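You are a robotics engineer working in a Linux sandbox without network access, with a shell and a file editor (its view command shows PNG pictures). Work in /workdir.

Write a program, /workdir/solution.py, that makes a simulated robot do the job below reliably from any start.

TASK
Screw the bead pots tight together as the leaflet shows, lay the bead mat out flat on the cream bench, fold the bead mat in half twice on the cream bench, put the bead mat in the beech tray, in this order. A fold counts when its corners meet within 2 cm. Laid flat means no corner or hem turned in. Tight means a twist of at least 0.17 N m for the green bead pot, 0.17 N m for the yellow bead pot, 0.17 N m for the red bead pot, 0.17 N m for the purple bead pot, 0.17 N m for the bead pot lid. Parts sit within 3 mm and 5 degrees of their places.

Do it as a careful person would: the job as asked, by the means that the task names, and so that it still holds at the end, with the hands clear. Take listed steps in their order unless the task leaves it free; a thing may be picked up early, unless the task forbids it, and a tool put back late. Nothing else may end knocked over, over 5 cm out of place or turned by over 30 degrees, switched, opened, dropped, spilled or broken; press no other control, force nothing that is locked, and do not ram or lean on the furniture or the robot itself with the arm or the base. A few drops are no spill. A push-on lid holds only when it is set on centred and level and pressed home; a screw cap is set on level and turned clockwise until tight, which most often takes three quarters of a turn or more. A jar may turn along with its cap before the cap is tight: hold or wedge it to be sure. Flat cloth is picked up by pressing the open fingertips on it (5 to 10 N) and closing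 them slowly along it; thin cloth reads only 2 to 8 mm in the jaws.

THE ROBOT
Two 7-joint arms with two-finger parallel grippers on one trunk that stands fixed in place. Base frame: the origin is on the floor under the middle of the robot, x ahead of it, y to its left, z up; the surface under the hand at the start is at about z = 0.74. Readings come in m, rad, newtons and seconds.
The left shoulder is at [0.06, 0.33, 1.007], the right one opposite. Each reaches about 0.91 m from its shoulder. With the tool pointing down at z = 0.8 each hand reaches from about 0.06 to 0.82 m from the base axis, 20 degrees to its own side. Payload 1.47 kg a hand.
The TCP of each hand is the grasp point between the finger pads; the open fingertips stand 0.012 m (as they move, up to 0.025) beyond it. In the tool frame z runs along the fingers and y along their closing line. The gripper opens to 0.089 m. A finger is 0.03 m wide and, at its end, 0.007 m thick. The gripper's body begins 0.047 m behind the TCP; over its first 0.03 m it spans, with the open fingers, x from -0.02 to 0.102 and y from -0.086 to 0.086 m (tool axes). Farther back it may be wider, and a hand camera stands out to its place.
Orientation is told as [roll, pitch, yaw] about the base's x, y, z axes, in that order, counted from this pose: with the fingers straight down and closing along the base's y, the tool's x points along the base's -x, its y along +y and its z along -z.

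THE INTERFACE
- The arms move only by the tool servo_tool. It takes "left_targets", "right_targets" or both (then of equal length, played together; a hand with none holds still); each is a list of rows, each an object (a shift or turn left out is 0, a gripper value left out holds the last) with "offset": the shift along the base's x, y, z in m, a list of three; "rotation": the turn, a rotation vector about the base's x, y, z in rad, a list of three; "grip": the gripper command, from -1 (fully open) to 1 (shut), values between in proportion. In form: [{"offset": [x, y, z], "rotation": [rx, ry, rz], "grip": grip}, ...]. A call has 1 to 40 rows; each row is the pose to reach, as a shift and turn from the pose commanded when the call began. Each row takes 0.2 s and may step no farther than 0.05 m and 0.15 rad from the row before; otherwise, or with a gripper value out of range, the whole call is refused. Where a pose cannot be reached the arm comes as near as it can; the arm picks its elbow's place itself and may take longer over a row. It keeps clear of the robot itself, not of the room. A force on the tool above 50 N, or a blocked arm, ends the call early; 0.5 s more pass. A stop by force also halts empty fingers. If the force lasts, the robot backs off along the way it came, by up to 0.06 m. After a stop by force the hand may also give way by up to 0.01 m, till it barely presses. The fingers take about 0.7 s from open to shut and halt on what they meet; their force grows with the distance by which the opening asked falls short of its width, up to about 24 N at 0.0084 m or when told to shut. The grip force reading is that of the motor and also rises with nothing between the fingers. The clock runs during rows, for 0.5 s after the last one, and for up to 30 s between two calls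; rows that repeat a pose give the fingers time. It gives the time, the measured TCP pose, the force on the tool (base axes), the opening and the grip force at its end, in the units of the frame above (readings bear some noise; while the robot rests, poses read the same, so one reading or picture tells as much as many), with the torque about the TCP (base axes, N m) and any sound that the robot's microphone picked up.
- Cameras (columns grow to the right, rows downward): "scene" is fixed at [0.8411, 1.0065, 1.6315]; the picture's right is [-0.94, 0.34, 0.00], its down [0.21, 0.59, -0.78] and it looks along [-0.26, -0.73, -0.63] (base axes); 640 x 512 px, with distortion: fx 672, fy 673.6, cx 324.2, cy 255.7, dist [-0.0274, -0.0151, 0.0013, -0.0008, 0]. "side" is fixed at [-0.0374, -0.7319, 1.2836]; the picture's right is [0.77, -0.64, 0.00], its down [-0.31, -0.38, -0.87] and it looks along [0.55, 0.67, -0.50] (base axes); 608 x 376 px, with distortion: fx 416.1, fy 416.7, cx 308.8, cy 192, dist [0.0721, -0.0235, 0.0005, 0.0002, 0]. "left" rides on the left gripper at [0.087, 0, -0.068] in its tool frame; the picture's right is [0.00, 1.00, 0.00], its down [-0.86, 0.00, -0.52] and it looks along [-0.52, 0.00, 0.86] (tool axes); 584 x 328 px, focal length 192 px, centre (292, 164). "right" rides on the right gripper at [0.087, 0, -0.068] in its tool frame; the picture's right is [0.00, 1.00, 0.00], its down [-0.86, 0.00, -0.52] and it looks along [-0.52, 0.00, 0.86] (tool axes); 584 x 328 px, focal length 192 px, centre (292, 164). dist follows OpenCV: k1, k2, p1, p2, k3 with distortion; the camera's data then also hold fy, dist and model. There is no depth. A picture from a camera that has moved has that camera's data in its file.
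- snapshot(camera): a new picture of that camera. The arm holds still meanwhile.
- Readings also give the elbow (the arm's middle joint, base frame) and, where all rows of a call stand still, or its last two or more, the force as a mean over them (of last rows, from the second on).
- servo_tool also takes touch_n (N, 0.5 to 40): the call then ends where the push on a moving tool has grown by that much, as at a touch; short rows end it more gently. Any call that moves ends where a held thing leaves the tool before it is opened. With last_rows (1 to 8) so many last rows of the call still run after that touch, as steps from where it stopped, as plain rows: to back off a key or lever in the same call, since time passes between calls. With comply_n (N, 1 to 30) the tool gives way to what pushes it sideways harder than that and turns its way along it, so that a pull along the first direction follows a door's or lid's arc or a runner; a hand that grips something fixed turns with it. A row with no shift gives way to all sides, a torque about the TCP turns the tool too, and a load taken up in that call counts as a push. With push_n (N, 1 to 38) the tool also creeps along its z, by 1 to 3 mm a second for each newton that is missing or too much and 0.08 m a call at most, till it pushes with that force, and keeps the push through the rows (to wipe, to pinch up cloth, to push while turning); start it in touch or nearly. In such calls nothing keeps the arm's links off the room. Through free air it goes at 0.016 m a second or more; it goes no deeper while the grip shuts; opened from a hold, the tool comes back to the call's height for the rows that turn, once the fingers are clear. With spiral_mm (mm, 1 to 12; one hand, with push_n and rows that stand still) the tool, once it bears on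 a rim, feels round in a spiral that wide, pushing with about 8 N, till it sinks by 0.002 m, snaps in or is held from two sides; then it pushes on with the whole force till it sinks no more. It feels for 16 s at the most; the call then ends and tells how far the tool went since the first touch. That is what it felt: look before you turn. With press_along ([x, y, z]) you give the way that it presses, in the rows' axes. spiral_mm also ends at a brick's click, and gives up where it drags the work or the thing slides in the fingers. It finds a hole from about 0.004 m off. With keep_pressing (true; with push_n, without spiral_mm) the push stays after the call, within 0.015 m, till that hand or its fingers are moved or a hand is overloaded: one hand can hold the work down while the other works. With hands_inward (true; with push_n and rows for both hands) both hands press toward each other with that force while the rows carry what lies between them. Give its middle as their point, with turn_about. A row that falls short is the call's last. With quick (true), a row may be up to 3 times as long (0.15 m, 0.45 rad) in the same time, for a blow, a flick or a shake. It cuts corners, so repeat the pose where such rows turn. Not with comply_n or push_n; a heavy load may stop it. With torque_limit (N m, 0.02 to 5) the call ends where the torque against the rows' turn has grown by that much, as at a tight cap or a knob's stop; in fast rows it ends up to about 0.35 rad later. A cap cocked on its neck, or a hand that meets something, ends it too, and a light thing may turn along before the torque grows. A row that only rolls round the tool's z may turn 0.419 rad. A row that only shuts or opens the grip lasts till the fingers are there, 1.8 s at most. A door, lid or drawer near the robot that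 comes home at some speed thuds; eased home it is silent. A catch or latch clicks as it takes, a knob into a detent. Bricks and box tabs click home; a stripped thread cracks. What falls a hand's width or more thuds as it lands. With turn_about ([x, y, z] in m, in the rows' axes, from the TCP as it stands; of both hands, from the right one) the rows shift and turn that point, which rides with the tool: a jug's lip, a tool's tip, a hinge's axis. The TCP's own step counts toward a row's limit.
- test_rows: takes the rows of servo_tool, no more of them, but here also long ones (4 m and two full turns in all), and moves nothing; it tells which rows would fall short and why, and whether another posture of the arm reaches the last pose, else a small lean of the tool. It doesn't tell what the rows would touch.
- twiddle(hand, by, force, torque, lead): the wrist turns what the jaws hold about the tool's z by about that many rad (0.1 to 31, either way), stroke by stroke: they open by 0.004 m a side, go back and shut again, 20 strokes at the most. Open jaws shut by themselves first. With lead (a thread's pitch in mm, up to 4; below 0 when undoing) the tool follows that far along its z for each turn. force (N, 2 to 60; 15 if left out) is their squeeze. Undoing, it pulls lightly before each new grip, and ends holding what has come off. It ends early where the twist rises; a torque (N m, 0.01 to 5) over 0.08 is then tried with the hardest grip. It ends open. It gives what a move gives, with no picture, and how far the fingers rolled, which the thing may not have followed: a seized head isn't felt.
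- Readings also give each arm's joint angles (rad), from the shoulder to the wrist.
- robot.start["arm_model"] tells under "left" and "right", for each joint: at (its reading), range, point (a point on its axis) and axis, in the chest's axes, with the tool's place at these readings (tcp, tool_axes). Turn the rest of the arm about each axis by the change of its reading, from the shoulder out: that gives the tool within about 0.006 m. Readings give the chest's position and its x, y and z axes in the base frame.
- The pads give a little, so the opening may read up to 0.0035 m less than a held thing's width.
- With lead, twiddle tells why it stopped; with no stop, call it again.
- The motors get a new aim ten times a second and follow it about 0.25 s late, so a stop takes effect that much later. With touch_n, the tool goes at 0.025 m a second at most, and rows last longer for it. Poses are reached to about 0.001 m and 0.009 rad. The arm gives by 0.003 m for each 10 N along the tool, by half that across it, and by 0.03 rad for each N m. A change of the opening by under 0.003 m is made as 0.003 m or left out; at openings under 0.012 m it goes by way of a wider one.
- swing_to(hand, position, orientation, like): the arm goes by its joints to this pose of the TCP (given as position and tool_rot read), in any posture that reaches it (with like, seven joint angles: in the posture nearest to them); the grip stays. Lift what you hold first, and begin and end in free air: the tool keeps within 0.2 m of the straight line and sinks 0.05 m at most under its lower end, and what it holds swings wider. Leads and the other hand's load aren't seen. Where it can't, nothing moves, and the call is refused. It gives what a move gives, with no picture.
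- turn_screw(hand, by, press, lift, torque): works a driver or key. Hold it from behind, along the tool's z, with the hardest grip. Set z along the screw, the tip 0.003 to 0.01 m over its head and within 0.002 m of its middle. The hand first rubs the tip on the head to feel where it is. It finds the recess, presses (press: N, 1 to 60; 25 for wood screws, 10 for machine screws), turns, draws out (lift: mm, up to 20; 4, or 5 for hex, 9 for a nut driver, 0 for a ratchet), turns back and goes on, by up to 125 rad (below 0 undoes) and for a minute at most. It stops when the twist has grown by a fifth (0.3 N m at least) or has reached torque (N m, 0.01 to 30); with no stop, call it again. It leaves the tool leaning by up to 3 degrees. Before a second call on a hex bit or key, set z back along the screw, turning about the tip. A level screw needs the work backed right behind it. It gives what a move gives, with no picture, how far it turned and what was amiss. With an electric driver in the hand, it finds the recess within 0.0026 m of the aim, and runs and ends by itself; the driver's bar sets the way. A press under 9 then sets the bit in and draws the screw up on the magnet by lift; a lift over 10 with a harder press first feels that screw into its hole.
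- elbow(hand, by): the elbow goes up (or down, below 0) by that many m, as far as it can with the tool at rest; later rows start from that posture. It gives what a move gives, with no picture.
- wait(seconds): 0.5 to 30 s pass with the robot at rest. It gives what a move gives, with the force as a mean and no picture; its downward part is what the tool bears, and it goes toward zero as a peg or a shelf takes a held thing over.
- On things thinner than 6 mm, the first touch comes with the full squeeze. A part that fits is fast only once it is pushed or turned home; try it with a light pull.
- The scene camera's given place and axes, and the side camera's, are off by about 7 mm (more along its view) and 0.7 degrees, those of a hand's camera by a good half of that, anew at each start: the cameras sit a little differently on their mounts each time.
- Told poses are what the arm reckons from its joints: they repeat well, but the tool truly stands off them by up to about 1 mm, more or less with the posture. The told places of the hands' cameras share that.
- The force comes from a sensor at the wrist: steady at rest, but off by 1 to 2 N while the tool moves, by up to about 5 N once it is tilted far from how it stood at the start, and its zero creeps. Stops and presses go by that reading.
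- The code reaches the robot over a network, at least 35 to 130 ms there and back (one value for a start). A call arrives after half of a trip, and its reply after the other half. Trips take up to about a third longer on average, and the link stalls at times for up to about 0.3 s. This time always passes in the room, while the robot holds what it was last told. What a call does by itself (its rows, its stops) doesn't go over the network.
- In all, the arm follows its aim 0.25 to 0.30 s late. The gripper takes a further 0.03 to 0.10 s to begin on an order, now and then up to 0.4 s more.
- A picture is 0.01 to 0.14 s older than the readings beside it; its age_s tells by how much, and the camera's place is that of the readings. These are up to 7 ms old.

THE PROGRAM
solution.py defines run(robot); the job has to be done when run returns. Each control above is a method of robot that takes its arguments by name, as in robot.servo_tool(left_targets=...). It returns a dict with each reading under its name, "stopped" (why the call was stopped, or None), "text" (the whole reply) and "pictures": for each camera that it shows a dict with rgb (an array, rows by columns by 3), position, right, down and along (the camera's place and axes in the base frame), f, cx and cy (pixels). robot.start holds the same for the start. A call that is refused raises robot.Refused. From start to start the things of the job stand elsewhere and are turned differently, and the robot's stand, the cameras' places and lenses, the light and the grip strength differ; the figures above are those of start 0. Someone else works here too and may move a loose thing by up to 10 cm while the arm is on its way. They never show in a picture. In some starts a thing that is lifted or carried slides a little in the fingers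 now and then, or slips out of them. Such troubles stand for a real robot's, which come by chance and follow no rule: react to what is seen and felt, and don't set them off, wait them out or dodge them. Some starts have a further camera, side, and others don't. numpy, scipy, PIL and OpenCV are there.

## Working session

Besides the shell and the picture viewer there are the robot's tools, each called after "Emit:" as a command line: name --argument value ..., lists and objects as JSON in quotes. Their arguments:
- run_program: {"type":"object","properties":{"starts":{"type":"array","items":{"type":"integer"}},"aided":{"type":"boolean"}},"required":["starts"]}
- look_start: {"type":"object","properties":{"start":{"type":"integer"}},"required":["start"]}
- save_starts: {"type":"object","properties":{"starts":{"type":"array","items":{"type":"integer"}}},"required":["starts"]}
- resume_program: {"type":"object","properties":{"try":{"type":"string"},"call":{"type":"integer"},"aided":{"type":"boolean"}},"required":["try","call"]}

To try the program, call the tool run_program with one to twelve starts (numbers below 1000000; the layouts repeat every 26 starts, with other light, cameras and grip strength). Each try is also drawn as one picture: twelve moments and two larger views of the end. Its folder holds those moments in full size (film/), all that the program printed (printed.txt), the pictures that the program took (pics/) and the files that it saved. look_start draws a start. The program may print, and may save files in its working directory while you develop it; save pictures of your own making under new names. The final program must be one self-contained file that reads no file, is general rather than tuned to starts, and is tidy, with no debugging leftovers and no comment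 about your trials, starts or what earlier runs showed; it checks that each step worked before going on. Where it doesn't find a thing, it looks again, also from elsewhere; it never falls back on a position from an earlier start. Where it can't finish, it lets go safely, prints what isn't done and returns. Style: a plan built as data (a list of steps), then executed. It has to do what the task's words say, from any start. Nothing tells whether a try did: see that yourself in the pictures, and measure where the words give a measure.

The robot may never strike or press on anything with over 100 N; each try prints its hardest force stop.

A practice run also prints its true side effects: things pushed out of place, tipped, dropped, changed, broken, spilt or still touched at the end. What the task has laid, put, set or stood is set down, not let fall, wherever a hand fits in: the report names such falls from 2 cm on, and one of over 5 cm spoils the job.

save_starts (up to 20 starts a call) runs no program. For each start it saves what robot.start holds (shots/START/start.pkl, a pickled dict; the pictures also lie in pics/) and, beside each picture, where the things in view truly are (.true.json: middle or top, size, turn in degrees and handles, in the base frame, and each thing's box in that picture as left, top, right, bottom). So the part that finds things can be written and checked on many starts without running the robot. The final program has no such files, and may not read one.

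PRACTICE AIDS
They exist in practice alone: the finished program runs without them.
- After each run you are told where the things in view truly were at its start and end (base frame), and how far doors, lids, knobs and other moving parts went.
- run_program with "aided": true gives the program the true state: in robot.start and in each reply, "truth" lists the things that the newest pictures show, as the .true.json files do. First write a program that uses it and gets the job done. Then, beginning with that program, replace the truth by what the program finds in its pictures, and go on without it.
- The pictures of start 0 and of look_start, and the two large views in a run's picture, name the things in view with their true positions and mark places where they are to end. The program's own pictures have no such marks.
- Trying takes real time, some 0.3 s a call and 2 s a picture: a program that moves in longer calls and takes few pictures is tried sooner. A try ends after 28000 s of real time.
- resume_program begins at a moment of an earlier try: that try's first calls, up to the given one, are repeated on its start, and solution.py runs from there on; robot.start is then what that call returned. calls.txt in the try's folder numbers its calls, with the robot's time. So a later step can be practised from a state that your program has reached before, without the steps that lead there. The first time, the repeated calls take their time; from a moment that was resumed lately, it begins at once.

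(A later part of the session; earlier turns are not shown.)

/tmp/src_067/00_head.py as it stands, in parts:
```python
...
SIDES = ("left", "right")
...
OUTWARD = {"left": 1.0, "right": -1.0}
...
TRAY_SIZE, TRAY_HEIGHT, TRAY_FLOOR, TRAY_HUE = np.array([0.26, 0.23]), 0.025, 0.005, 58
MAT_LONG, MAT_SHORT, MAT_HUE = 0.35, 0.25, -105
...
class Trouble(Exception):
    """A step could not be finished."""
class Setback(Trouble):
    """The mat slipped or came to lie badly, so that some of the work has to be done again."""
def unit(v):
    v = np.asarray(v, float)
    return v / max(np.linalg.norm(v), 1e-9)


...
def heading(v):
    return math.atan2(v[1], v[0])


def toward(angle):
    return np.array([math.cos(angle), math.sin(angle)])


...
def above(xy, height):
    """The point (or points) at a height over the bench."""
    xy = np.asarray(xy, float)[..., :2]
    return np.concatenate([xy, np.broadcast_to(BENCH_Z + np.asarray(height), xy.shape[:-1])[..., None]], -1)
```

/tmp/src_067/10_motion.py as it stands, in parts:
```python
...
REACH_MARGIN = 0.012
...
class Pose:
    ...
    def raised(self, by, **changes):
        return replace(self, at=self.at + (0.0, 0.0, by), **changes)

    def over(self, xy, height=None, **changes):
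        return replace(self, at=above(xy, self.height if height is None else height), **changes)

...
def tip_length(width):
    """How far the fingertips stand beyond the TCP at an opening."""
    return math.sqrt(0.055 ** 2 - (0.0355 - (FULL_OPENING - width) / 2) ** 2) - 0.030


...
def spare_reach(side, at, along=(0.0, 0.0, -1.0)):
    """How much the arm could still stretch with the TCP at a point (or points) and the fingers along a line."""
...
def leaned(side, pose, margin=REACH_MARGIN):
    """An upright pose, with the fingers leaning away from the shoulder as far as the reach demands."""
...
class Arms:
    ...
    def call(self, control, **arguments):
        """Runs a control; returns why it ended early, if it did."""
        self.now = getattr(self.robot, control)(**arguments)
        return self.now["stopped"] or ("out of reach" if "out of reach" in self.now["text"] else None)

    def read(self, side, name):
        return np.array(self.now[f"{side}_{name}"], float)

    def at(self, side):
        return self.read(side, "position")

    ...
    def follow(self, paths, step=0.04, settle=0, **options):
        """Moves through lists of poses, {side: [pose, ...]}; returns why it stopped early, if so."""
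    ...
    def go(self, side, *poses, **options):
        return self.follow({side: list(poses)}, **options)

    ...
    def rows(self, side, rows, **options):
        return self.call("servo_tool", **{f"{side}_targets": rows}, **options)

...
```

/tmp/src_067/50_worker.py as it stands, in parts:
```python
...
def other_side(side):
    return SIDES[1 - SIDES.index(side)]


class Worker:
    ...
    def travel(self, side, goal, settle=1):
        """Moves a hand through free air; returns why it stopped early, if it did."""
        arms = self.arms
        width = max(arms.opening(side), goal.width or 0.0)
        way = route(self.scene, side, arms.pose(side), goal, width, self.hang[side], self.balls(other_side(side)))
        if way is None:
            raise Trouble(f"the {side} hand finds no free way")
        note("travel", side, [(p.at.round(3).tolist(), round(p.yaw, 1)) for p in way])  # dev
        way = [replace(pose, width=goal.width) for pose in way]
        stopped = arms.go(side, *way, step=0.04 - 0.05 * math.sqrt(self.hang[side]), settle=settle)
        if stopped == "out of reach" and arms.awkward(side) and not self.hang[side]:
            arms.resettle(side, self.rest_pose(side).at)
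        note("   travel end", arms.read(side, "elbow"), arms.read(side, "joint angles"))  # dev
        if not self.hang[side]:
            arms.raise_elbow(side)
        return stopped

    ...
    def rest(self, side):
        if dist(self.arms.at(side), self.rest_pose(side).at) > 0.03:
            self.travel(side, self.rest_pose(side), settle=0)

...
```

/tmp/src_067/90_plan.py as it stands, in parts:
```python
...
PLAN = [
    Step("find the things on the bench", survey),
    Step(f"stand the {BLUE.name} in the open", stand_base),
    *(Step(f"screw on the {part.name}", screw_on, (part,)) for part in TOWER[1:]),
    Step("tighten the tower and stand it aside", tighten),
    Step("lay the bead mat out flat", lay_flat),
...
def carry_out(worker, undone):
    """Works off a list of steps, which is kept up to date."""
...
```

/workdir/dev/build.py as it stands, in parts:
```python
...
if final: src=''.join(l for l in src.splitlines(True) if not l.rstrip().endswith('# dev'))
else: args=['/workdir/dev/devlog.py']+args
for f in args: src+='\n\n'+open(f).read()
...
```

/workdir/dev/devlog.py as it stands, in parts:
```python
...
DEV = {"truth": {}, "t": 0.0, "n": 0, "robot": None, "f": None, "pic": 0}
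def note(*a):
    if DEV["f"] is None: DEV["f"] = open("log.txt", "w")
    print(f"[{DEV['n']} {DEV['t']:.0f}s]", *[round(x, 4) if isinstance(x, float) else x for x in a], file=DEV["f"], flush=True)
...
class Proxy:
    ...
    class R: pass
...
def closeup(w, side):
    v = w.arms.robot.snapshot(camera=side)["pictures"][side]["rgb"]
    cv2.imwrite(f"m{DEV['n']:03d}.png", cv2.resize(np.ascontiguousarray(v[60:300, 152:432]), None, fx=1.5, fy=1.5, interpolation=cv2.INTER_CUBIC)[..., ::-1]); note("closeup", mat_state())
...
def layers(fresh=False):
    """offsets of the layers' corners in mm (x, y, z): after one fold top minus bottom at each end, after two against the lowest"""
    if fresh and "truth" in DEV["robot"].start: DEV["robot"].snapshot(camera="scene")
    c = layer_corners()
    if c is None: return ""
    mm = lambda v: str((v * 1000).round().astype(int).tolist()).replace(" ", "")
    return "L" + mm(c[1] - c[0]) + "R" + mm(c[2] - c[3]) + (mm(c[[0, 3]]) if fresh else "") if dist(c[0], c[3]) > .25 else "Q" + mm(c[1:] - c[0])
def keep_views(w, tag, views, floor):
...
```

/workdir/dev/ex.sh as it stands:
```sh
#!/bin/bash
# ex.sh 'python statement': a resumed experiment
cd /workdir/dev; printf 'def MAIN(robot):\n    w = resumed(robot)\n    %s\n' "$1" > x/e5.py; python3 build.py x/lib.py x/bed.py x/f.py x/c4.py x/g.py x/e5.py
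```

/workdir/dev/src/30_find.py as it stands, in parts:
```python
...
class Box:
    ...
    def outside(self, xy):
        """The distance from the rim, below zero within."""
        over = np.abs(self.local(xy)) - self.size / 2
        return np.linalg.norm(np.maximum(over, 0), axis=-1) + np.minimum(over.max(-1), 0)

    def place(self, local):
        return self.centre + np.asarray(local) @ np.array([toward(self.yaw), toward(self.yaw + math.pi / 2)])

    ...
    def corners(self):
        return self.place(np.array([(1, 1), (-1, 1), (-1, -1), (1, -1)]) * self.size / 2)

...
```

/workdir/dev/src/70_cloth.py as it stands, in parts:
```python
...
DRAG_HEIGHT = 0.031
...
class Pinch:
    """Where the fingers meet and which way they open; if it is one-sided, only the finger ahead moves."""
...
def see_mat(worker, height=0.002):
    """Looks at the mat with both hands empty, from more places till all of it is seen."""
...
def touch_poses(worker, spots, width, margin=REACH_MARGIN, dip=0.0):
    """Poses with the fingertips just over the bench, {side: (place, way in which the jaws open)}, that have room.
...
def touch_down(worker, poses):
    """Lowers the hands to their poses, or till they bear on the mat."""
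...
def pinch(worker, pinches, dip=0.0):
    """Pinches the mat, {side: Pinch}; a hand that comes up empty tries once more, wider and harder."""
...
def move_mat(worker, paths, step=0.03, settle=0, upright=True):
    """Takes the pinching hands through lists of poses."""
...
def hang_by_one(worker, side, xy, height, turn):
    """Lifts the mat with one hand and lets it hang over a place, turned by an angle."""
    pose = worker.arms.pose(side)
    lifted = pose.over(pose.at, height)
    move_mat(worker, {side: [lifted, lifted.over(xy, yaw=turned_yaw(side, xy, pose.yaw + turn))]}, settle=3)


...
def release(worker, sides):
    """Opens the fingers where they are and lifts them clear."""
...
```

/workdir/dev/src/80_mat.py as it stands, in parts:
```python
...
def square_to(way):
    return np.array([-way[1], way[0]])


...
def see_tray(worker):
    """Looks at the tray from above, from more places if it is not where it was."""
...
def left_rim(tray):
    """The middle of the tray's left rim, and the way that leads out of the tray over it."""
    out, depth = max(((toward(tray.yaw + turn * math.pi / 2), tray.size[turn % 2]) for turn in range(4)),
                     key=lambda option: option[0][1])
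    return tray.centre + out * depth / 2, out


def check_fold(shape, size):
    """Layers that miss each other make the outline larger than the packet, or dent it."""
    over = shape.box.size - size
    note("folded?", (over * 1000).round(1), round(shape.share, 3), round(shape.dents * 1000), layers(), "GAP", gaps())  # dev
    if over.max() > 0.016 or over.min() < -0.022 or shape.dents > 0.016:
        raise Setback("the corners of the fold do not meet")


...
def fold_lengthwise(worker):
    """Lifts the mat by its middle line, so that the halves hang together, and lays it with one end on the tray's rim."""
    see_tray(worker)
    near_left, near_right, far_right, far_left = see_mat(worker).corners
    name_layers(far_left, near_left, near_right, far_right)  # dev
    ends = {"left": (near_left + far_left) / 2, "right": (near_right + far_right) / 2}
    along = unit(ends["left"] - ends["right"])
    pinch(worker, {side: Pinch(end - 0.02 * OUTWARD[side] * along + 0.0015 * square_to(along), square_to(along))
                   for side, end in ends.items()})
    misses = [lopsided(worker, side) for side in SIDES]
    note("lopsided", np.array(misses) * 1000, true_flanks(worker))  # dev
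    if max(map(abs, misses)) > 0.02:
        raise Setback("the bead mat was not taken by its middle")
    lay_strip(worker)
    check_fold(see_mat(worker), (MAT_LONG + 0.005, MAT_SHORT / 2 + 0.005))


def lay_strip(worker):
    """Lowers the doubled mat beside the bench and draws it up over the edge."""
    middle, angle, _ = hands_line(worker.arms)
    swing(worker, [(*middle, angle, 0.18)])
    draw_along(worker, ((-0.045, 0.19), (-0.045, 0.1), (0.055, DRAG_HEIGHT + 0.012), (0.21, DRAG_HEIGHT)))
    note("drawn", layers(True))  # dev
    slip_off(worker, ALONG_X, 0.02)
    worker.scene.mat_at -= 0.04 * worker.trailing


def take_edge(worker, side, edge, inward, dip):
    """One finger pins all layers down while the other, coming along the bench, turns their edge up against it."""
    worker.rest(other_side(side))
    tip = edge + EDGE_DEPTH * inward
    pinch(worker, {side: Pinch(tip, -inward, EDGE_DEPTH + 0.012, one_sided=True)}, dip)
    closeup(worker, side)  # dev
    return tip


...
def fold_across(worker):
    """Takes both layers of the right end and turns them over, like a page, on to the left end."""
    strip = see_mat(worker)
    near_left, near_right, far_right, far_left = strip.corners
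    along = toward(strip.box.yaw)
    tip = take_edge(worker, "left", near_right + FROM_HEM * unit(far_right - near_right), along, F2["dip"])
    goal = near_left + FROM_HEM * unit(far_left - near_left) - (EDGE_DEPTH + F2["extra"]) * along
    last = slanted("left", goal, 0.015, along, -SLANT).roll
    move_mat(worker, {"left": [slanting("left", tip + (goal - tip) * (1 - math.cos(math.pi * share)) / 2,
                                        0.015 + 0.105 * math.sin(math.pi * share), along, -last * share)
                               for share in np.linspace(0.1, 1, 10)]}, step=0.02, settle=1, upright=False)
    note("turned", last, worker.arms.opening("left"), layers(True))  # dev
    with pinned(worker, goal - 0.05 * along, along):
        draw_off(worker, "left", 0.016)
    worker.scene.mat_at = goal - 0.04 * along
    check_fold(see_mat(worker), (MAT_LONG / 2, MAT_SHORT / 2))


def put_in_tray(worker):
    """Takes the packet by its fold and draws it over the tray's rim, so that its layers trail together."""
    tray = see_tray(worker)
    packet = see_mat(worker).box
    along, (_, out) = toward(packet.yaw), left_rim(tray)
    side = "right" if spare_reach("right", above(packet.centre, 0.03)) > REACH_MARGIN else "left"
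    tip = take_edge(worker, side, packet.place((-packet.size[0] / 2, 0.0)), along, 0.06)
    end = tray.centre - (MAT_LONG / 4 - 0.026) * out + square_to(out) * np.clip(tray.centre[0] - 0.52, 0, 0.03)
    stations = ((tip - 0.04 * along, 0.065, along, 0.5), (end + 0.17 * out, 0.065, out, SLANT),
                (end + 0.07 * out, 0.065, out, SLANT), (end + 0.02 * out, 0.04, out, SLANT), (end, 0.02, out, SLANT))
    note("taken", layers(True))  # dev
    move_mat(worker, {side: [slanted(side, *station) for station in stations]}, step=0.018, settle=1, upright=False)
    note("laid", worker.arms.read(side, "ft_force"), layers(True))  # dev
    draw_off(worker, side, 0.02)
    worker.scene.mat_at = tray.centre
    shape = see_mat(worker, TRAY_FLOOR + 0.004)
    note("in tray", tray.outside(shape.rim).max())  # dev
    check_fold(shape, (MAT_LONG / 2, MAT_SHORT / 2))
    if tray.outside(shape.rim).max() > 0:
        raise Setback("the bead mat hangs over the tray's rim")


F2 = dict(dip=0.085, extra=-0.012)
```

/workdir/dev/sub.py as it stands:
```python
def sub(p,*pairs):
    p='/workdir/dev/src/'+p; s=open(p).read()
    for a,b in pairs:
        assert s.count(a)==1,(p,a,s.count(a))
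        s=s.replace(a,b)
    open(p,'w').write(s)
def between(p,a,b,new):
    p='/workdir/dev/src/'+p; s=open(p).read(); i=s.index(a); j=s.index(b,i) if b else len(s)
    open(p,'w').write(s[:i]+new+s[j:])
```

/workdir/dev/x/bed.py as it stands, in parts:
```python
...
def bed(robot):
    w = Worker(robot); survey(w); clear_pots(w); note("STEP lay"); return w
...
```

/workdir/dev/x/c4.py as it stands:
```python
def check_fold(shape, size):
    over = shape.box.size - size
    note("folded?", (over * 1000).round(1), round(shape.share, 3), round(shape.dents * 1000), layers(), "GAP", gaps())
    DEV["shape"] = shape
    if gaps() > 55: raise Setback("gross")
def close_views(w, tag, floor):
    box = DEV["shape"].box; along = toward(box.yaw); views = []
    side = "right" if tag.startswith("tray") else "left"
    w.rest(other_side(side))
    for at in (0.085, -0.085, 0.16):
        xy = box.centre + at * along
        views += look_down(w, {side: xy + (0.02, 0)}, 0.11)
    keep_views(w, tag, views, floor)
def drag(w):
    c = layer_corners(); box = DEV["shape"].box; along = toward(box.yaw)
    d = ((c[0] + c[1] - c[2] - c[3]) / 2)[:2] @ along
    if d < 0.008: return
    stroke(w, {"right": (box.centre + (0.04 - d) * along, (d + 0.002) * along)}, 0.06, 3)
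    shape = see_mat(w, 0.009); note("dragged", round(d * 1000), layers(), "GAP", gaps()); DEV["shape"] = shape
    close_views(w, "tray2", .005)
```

```bash
cd /workdir/dev; cp -r src /tmp/src_073; cat > /tmp/e.py <<'E'
from sub import *
between('80_mat.py', 'def put_in_tray(worker):', 'F2 = dict', '''def iron(worker, side, start, end, force=8):
    """Brushes along just over the packet with shut fingertips, which lays a curled hem down, and presses that flat."""
    arms = worker.arms
    pose = touch_poses(worker, {side: (start, unit(end - start))}, 0.0)[side].raised(0.008)
    touch_down(worker, {side: pose})
    arms.go(side, leaned(side, pose.over(end)), step=0.012)
    note("brushed", layers(True))  # dev
    arms.rows(side, [{}] * 8, push_n=force)
    note("pressed", round(arms.pose(side).height - tip_length(0), 4), layers(True))  # dev
    arms.go(side, arms.pose(side).raised(0.01), arms.pose(side).raised(0.07), step=0.02)
    note("ironed", layers(True))  # dev


def put_in_tray(worker):
    """Lifts the packet by its folded corner, where all layers are joined, and trails it into the tray."""
    arms, tray = worker.arms, see_tray(worker)
    packet = see_mat(worker).box
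    along, (_, out) = toward(packet.yaw), left_rim(tray)
    side = "right" if spare_reach("right", above(packet.centre, 0.03)) > REACH_MARGIN else "left"
    inward = unit(along + square_to(along))
    worker.rest(other_side(side))
    pinch(worker, {side: Pinch(packet.place(-packet.size / 2) + 0.018 * inward, square_to(inward), 0.08)})
    note("taken", layers(True))  # dev
    closeup(worker, side)  # dev
    diagonal = MAT_LONG / 2 * out + MAT_SHORT / 2 * square_to(out)
    way, end = -unit(diagonal), tray.centre - diagonal / 2 + 0.012 * unit(diagonal)
    pose = arms.pose(side)
    move_mat(worker, {side: [pose.raised(0.05), pose.over(packet.centre, 0.19)]}, step=0.02)
    hang_by_one(worker, side, end - 0.3 * way, 0.23, heading(out) - packet.yaw)
    note("hung", layers(True))  # dev
    pose = arms.pose(side)
    move_mat(worker, {side: [pose.over(end - back * way, height) for back, height in
                             ((0.27, 0.2), (0.16, 0.16), (0.06, 0.09), (0.015, 0.05), (0.0, DRAG_HEIGHT + TRAY_FLOOR))]},
             step=0.018, settle=1)
    note("laid", arms.read(side, "ft_force"), layers(True))  # dev
    release(worker, [side])
    note("opened", layers(True))  # dev
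    worker.scene.mat_at = tray.centre
    shape = see_mat(worker, TRAY_FLOOR + 0.004)
    note("in tray", tray.outside(shape.rim).max())  # dev
    check_fold(shape, (MAT_LONG / 2, MAT_SHORT / 2))
    if tray.outside(shape.rim).max() > 0:
        raise Setback("the bead mat hangs over the tray's rim")


''')
sub('80_mat.py', ('''    worker.scene.mat_at = goal - 0.04 * along
''', '''    note("off", layers(True))  # dev
    corner = near_left + 0.02 * unit(far_left - near_left)
    iron(worker, "left", corner - 0.095 * along, corner - 0.012 * along)
    worker.scene.mat_at = goal - 0.04 * along
'''))
E
PYTHONPATH=. python3 /tmp/e.py; sed -n 1,40p src/40_scene.py | grep -n -A22 "class Box"; grep -n -A25 "class Box" src/*.py | head -40; ./ex.sh 'calibrated(w,"063_start4"); pinched(w); lay_strip(w); fold_across(w); put_in_tray(w)'; python3 ck.py
```

```text
src/30_find.py:4:class Box:
src/30_find.py-5-    """A rectangle on the bench plane; the first of its sizes runs along its yaw."""
src/30_find.py-6-    centre: np.ndarray
src/30_find.py-7-    size: np.ndarray
src/30_find.py-8-    yaw: float = 0.0
src/30_find.py-9-
src/30_find.py-10-    def local(self, xy):
src/30_find.py-11-        return (np.asarray(xy)[..., :2] - self.centre) @ np.array([toward(self.yaw), toward(self.yaw + math.pi / 2)]).T
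src/30_find.py-12-
src/30_find.py-13-    def outside(self, xy):
src/30_find.py-14-        """The distance from the rim, below zero within."""
src/30_find.py-15-        over = np.abs(self.local(xy)) - self.size / 2
src/30_find.py-16-        return np.linalg.norm(np.maximum(over, 0), axis=-1) + np.minimum(over.max(-1), 0)
src/30_find.py-17-
src/30_find.py-18-    def place(self, local):
src/30_find.py-19-        return self.centre + np.asarray(local) @ np.array([toward(self.yaw), toward(self.yaw + math.pi / 2)])
src/30_find.py-20-
src/30_find.py-21-    @property
src/30_find.py-22-    def corners(self):
src/30_find.py-23-        return self.place(np.array([(1, 1), (-1, 1), (-1, -1), (1, -1)]) * self.size / 2)
src/30_find.py-24-
src/30_find.py-25-    @property
src/30_find.py-26-    def low(self):
src/30_find.py-27-        return self.centre - self.size / 2
src/30_find.py-28-
src/30_find.py-29-    @property
undefined set()
```

Emit:
resume_program --try "063_start4" --call 226 --aided true

```text
start 4: the program ran to its end; ended at 572 s after 77 calls; force stops 0; side effects: none; picture: runs/074_start4/film.png
truly, at the start (base frame, m): blue bead pot middle [0.572, 0.007, 0.756], turned 175.0 degrees; green bead pot middle [0.719, -0.16, 0.756], turned -52.0 degrees; yellow bead pot middle [0.727, -0.063, 0.756], turned -70.0 degrees; red bead pot middle [0.604, 0.11, 0.756], turned 15.0 degrees; purple bead pot middle [0.552, -0.066, 0.756], turned 10.0 degrees; bead pot lid middle [0.767, 0.317, 0.747], turned 141.0 degrees; bead mat middle [0.5, 0.252, 0.756], its own corners [[0.497, 0.38, 0.765], [0.536, 0.26, 0.755], [0.409, 0.133, 0.781], [0.587, 0.322, 0.741]], 34% lying open; cream bench top [0.687, -0.04, 0.74], turned -90.0 degrees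; beech tray top [0.586, -0.394, 0.745], turned -72.0 degrees; beech tray middle [0.586, -0.394, 0.752], turned -72.0 degrees
truly, at the end (base frame, m): blue bead pot middle [0.662, -0.624, 0.756], turned 135.0 degrees; green bead pot middle [0.602, -0.624, 0.756], turned -81.0 degrees; yellow bead pot middle [0.535, -0.623, 0.756], turned -124.0 degrees; red bead pot middle [0.633, 0.53, 0.756], turned -2.0 degrees; purple bead pot middle [0.695, 0.531, 0.756], turned -6.0 degrees; bead pot lid middle [0.569, 0.515, 0.747], turned 146.0 degrees; bead mat middle [0.583, -0.388, 0.752], its own corners [[0.529, -0.312, 0.747], [0.498, -0.325, 0.746], [0.494, -0.334, 0.75], [0.51, -0.32, 0.747]], 27% lying open; cream bench top [0.687, -0.04, 0.74], turned -90.0 degrees; beech tray top [0.586, -0.394, 0.745], turned -72.0 degrees; beech tray middle [0.586, -0.394, 0.752], turned -72.0 degrees
```

```bash
cd /workdir; grep -vE "travel|elbow|\] mat area" runs/074_start4/log.txt | cut -c1-160 | tail -26; ls runs/074_start4/m*.png
```

```text
[6 453s] laid open 0.51 top 20 d01,23,03,12,02,13 [353, 354, 33, 17, 364, 343] [[504,180,5],[491,-173,16],[494,-184,3],[473,169,6]]
[7 453s] drawn L[31,11,-1]R[-3,11,13][[473,169,6],[494,-184,3]]
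[20 482s] pinched {'left': (0.0032, 0.0313)}
[21 482s] closeup open 0.48 top 44 d01,23,03,12,02,13 [323, 326, 33, 39, 336, 313] [[504,180,5],[497,-141,44],[503,-156,8],[473,169,5]]
[23 488s] turned 0.8 0.0032 Q[[30,12,0],[7,-3,16],[6,-45,26]]
[27 495s] pin -0.45 [-0.3 -0.3  3.3] 0.0273 Q[[30,12,-1],[7,-3,16],[6,-44,26]]
[29 497s] opened Q[[30,12,-1],[5,0,10],[2,-34,33]]
[32 501s] off Q[[32,12,2],[2,1,1],[-2,-1,20]]
[39 517s] brushed Q[[32,13,1],[2,2,0],[-2,3,15]]
[41 519s] pressed 0.0045 Q[[31,12,1],[-5,1,1],[-4,3,2]]
[43 521s] ironed Q[[32,12,1],[-5,0,0],[-5,1,9]]
[48 528s] folded? [ 1.5 23.7] 0.276 11 Q[[32,12,1],[-5,0,0],[-5,1,9]] GAP 39
[51 532s] tray [ 0.586 -0.394] 0.314 [0.586, -0.394, 0.752] -72.0
[62 552s] pinched {'right': (0.0024, 0.0318)}
[63 552s] taken Q[[32,13,1],[-5,-2,0],[-5,0,9]]
[64 552s] closeup open 0.25 top 38 d01,23,03,12,02,13 [40, 10, 35, 9, 40, 5] [[505,179,2],[468,164,1],[468,166,10],[473,166,1]]
[67 559s] hung Q[[14,18,11],[-5,3,4],[-23,1,15]]
[69 565s] laid [-0.3  0.1  0.5] Q[[19,8,0],[-12,-5,-1],[-16,-14,3]]
[72 568s] opened Q[[19,8,0],[-12,-5,-1],[-16,-14,3]]
[75 571s] in tray -0.02
[75 571s] folded? [ 1.7 24.5] 0.263 14 Q[[19,8,0],[-12,-5,-1],[-16,-14,3]] GAP 41
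[77 571s] END B[662,-624,16]/0  top[0, 0]/0 open 0.27 top 35 d01,23,03,12,02,13 [34, 21, 21, 11, 41, 13] [[529,-312,7],[498,-325,6],[494,-334,10],[510,-320,7]] 
runs/074_start4/m013.png
runs/074_start4/m021.png
runs/074_start4/m048.png
runs/074_start4/m056.png
runs/074_start4/m064.png
runs/074_start4/m075.png
```

```bash
cd /workdir; rm -f view/s.png; python3 - <<'E'
import cv2, numpy as np
ims=[cv2.imread(f'runs/074_start4/m{n}.png') for n in ('056','064','075')]
ims=[cv2.resize(i,(int(i.shape[1]*340/i.shape[0]),340)) for i in ims]
cv2.imwrite('view/s.png',np.hstack(ims))
E
```

```text
(no output)
```

View /workdir/view/s.png

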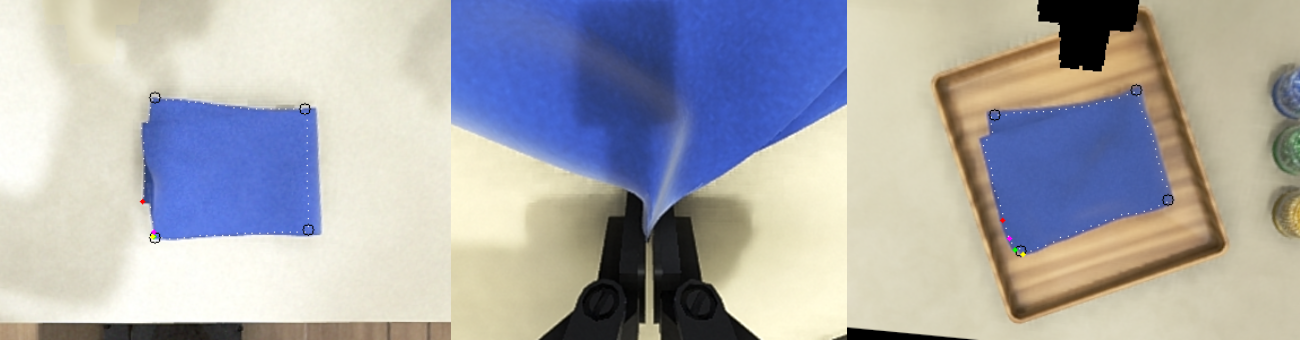

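```bash
cd /workdir/dev; cat > /tmp/e.py <<'E'
from sub import *
sub('80_mat.py', ('''    lay_strip(worker)
    check_fold(see_mat(worker), (MAT_LONG + 0.005, MAT_SHORT / 2 + 0.005))
''', '''    lay_strip(worker)
    strip = see_mat(worker)
    note("strip", layers(), tops())  # dev
    near_left, near_right = strip.corners[:2]
    along = unit(near_left - near_right)
    middle = (near_left + near_right) / 2 - (MAT_SHORT / 2 - 0.017) * square_to(along)
    crease(worker, {side: middle + OUTWARD[side] * 0.115 * along for side in SIDES}, along)
    crease(worker, {"left": middle}, along)
    check_fold(see_mat(worker), (MAT_LONG + 0.005, MAT_SHORT / 2 + 0.005))


def crease(worker, places, along):
    """Presses a fold flat with open fingertips, {side: place}; the hands give way as the layers settle."""
    arms = worker.arms
    poses = touch_poses(worker, {side: (xy, along) for side, xy in places.items()}, 0.08)
    touch_down(worker, {side: pose.raised(0.012) for side, pose in poses.items()})
    before = {side: arms.at(side) for side in places}  # dev
    arms.call("servo_tool", push_n=8, **F2["comply"], **{f"{side}_targets": [{}] * 12 for side in places})
    note("pressing", [((arms.at(side) - before[side]) * 1000).round().tolist() + [round(1000 * (arms.pose(side).height - tip_length(0.08)), 1)] + arms.read(side, "ft_force").tolist() for side in places])  # dev
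    arms.follow({side: [arms.pose(side).raised(0.07)] for side in places}, step=0.03)
    note("creased", layers(True), tops())  # dev
'''), ('''    note("off", layers(True))  # dev
''', '''    note("off", layers(True), tops())  # dev
    crease(worker, {"left": strip.corners.mean(0) + 0.017 * along}, square_to(along))
'''), ('+ 0.018 * inward, square_to(inward), 0.08)', '+ F2["deep"] * inward, square_to(inward), 0.085)'),
('F2 = dict(dip=0.085, extra=-0.012)', 'F2 = dict(dip=0.085, extra=-0.012, comply={}, deep=0.022)'),
('note("opened", layers(True))  # dev\n    worker.scene.mat_at = tray.centre', 'note("opened", layers(True), tops())  # dev\n    worker.scene.mat_at = tray.centre'))
s=open('devlog.py').read()
if 'def tops' not in s:
    s+='''def tops():
    t = DEV["truth"].get("bead mat")
    return "" if t is None else f"top {round((t['top_z'] - .74) * 1000)}"
'''
    s=s.replace('''else "Q" + mm(c[1:] - c[0])''','''else "Q" + mm(turn_back(c[1:] - c[0]))''')
    s+='''def turn_back(v):
    a = DEV.get("turn", 0.0); R = np.array([[math.cos(a), math.sin(a), 0], [-math.sin(a), math.cos(a), 0], [0, 0, 1]])
    return v @ R.T
'''
    open('devlog.py','w').write(s)
sub('80_mat.py', ('''    note("hung", layers(True))  # dev
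    pose = arms.pose(side)
''','''    DEV["turn"] = heading(out) - packet.yaw  # dev
    pose = arms.pose(side)
'''), ('''    see_tray(worker)
    near_left''','''    DEV["turn"] = 0.0  # dev
    see_tray(worker)
    near_left'''))
E
PYTHONPATH=. python3 /tmp/e.py; cat > x/b4.py <<'E'
def _fold(w): fold_across(w); close_views(w, "bench", 0.)
def _put(w): put_in_tray(w); close_views(w, "tray", .005)
PLAN[-2] = replace(PLAN[-2], action=_fold); PLAN[-1] = replace(PLAN[-1], action=_put)
def MAIN(robot):
    DEV["cap"] = 900
    w = bed(robot); k = int(abs(DEV["truth"]["beech tray"]["centre"][0]) * 1000) % 2
    while True:
        F2["comply"] = dict(comply_n=2) if k % 2 else {}; note("VARIANT", F2); k += 1
        carry_out(w, PLAN[-4:])
E
sed -i 's/for at in (0.085, -0.085, 0.16):/for at in (0.085, 0.16):/' x/c4.py
python3 build.py x/bed.py x/c4.py x/b4.py; python3 ck.py; sed -n 19,42p devlog.py; grep -h "STEP lay\|STEP fold the bead mat once" ../runs/07[0-3]_start*/log.txt -H | awk -F'[/\\[ ]' '{print $3, $6, $7,$8,$9}' | head -0; for d in ../runs/073_start* ../runs/07[012]_start*; do echo -n "$(basename $d):"; grep -h "STEP lay\|STEP fold the bead mat once" $d/log.txt | head -2 | sed 's/^\[[0-9]* \([0-9]*\)s.*/\1/' | tr '\n' ' ' | awk '{printf "%s ", $2-$1}'; done
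```

```text
undefined set()
    def __init__(self, robot): self.r = robot; self.start = robot.start; self.Refused = robot.Refused; self.keep(robot.start)
    def keep(self, r):
        for t in r.get("truth", []):
            if "centre" in t: DEV["truth"][t["name"]] = t
        DEV["t"] = r.get("time_s", DEV["t"])
    def __getattr__(self, name):
        def f(**k):
            if DEV["t"] > DEV.get("cap", 1150): raise RuntimeError("dev time cap")
            r = getattr(self.r, name)(**k); DEV["n"] += 1; self.keep(r)
            if r.get("stopped") and "force on the tool changed" not in r["stopped"] and "torque" not in r["stopped"] or "out of reach" in r["text"]:
                note("  !", name, r.get("stopped"), [l for l in r["text"].splitlines() if "out of reach" in l])
            for l in r["text"].splitlines():
                if "sound" in l.lower() or "heard" in l.lower(): note("  ~", l)
            return r
        return f
_run = run
def run(robot):
    DEV["robot"] = Proxy(robot)
    try: MAIN(DEV["robot"])
    except Exception:
        note(traceback.format_exc()[-400:]); print(traceback.format_exc().splitlines()[-1])
    DEV["cap"] = 1e9
    note("END", state(), mat_state(), "GAP", gaps(), "cpu", time.process_time())
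MAIN = _run
073_start1:-486 073_start11:387 073_start14:576 073_start16:418 073_start17:226 073_start18:-372 073_start20:683 073_start21:638 073_start4:154 073_start5:-654 073_start6:327 073_start8:398 070_start4:071_start4:072_start4:
```

```bash
cd /workdir/dev; cat > /tmp/e.py <<'E'
from sub import *
sub('50_worker.py', ('raise Trouble(f"the {side} hand finds no free way")', 'raise Setback(f"the {side} hand finds no free way")'))
sub('80_mat.py', ('''    arms.call("servo_tool", push_n=8, **F2["comply"], **{f"{side}_targets": [{}] * 12 for side in places})
''', '''    try: arms.call("servo_tool", push_n=8, **F2["comply"], **{f"{side}_targets": [{}] * 12 for side in places})  # dev
    except arms.robot.Refused as e: note("REFUSED", e); arms.call("servo_tool", push_n=8, **{f"{side}_targets": [{}] * 12 for side in places})  # dev
'''))
E
PYTHONPATH=. python3 /tmp/e.py; python3 build.py x/bed.py x/c4.py x/b4.py; python3 ck.py
```

```text
undefined set()
```

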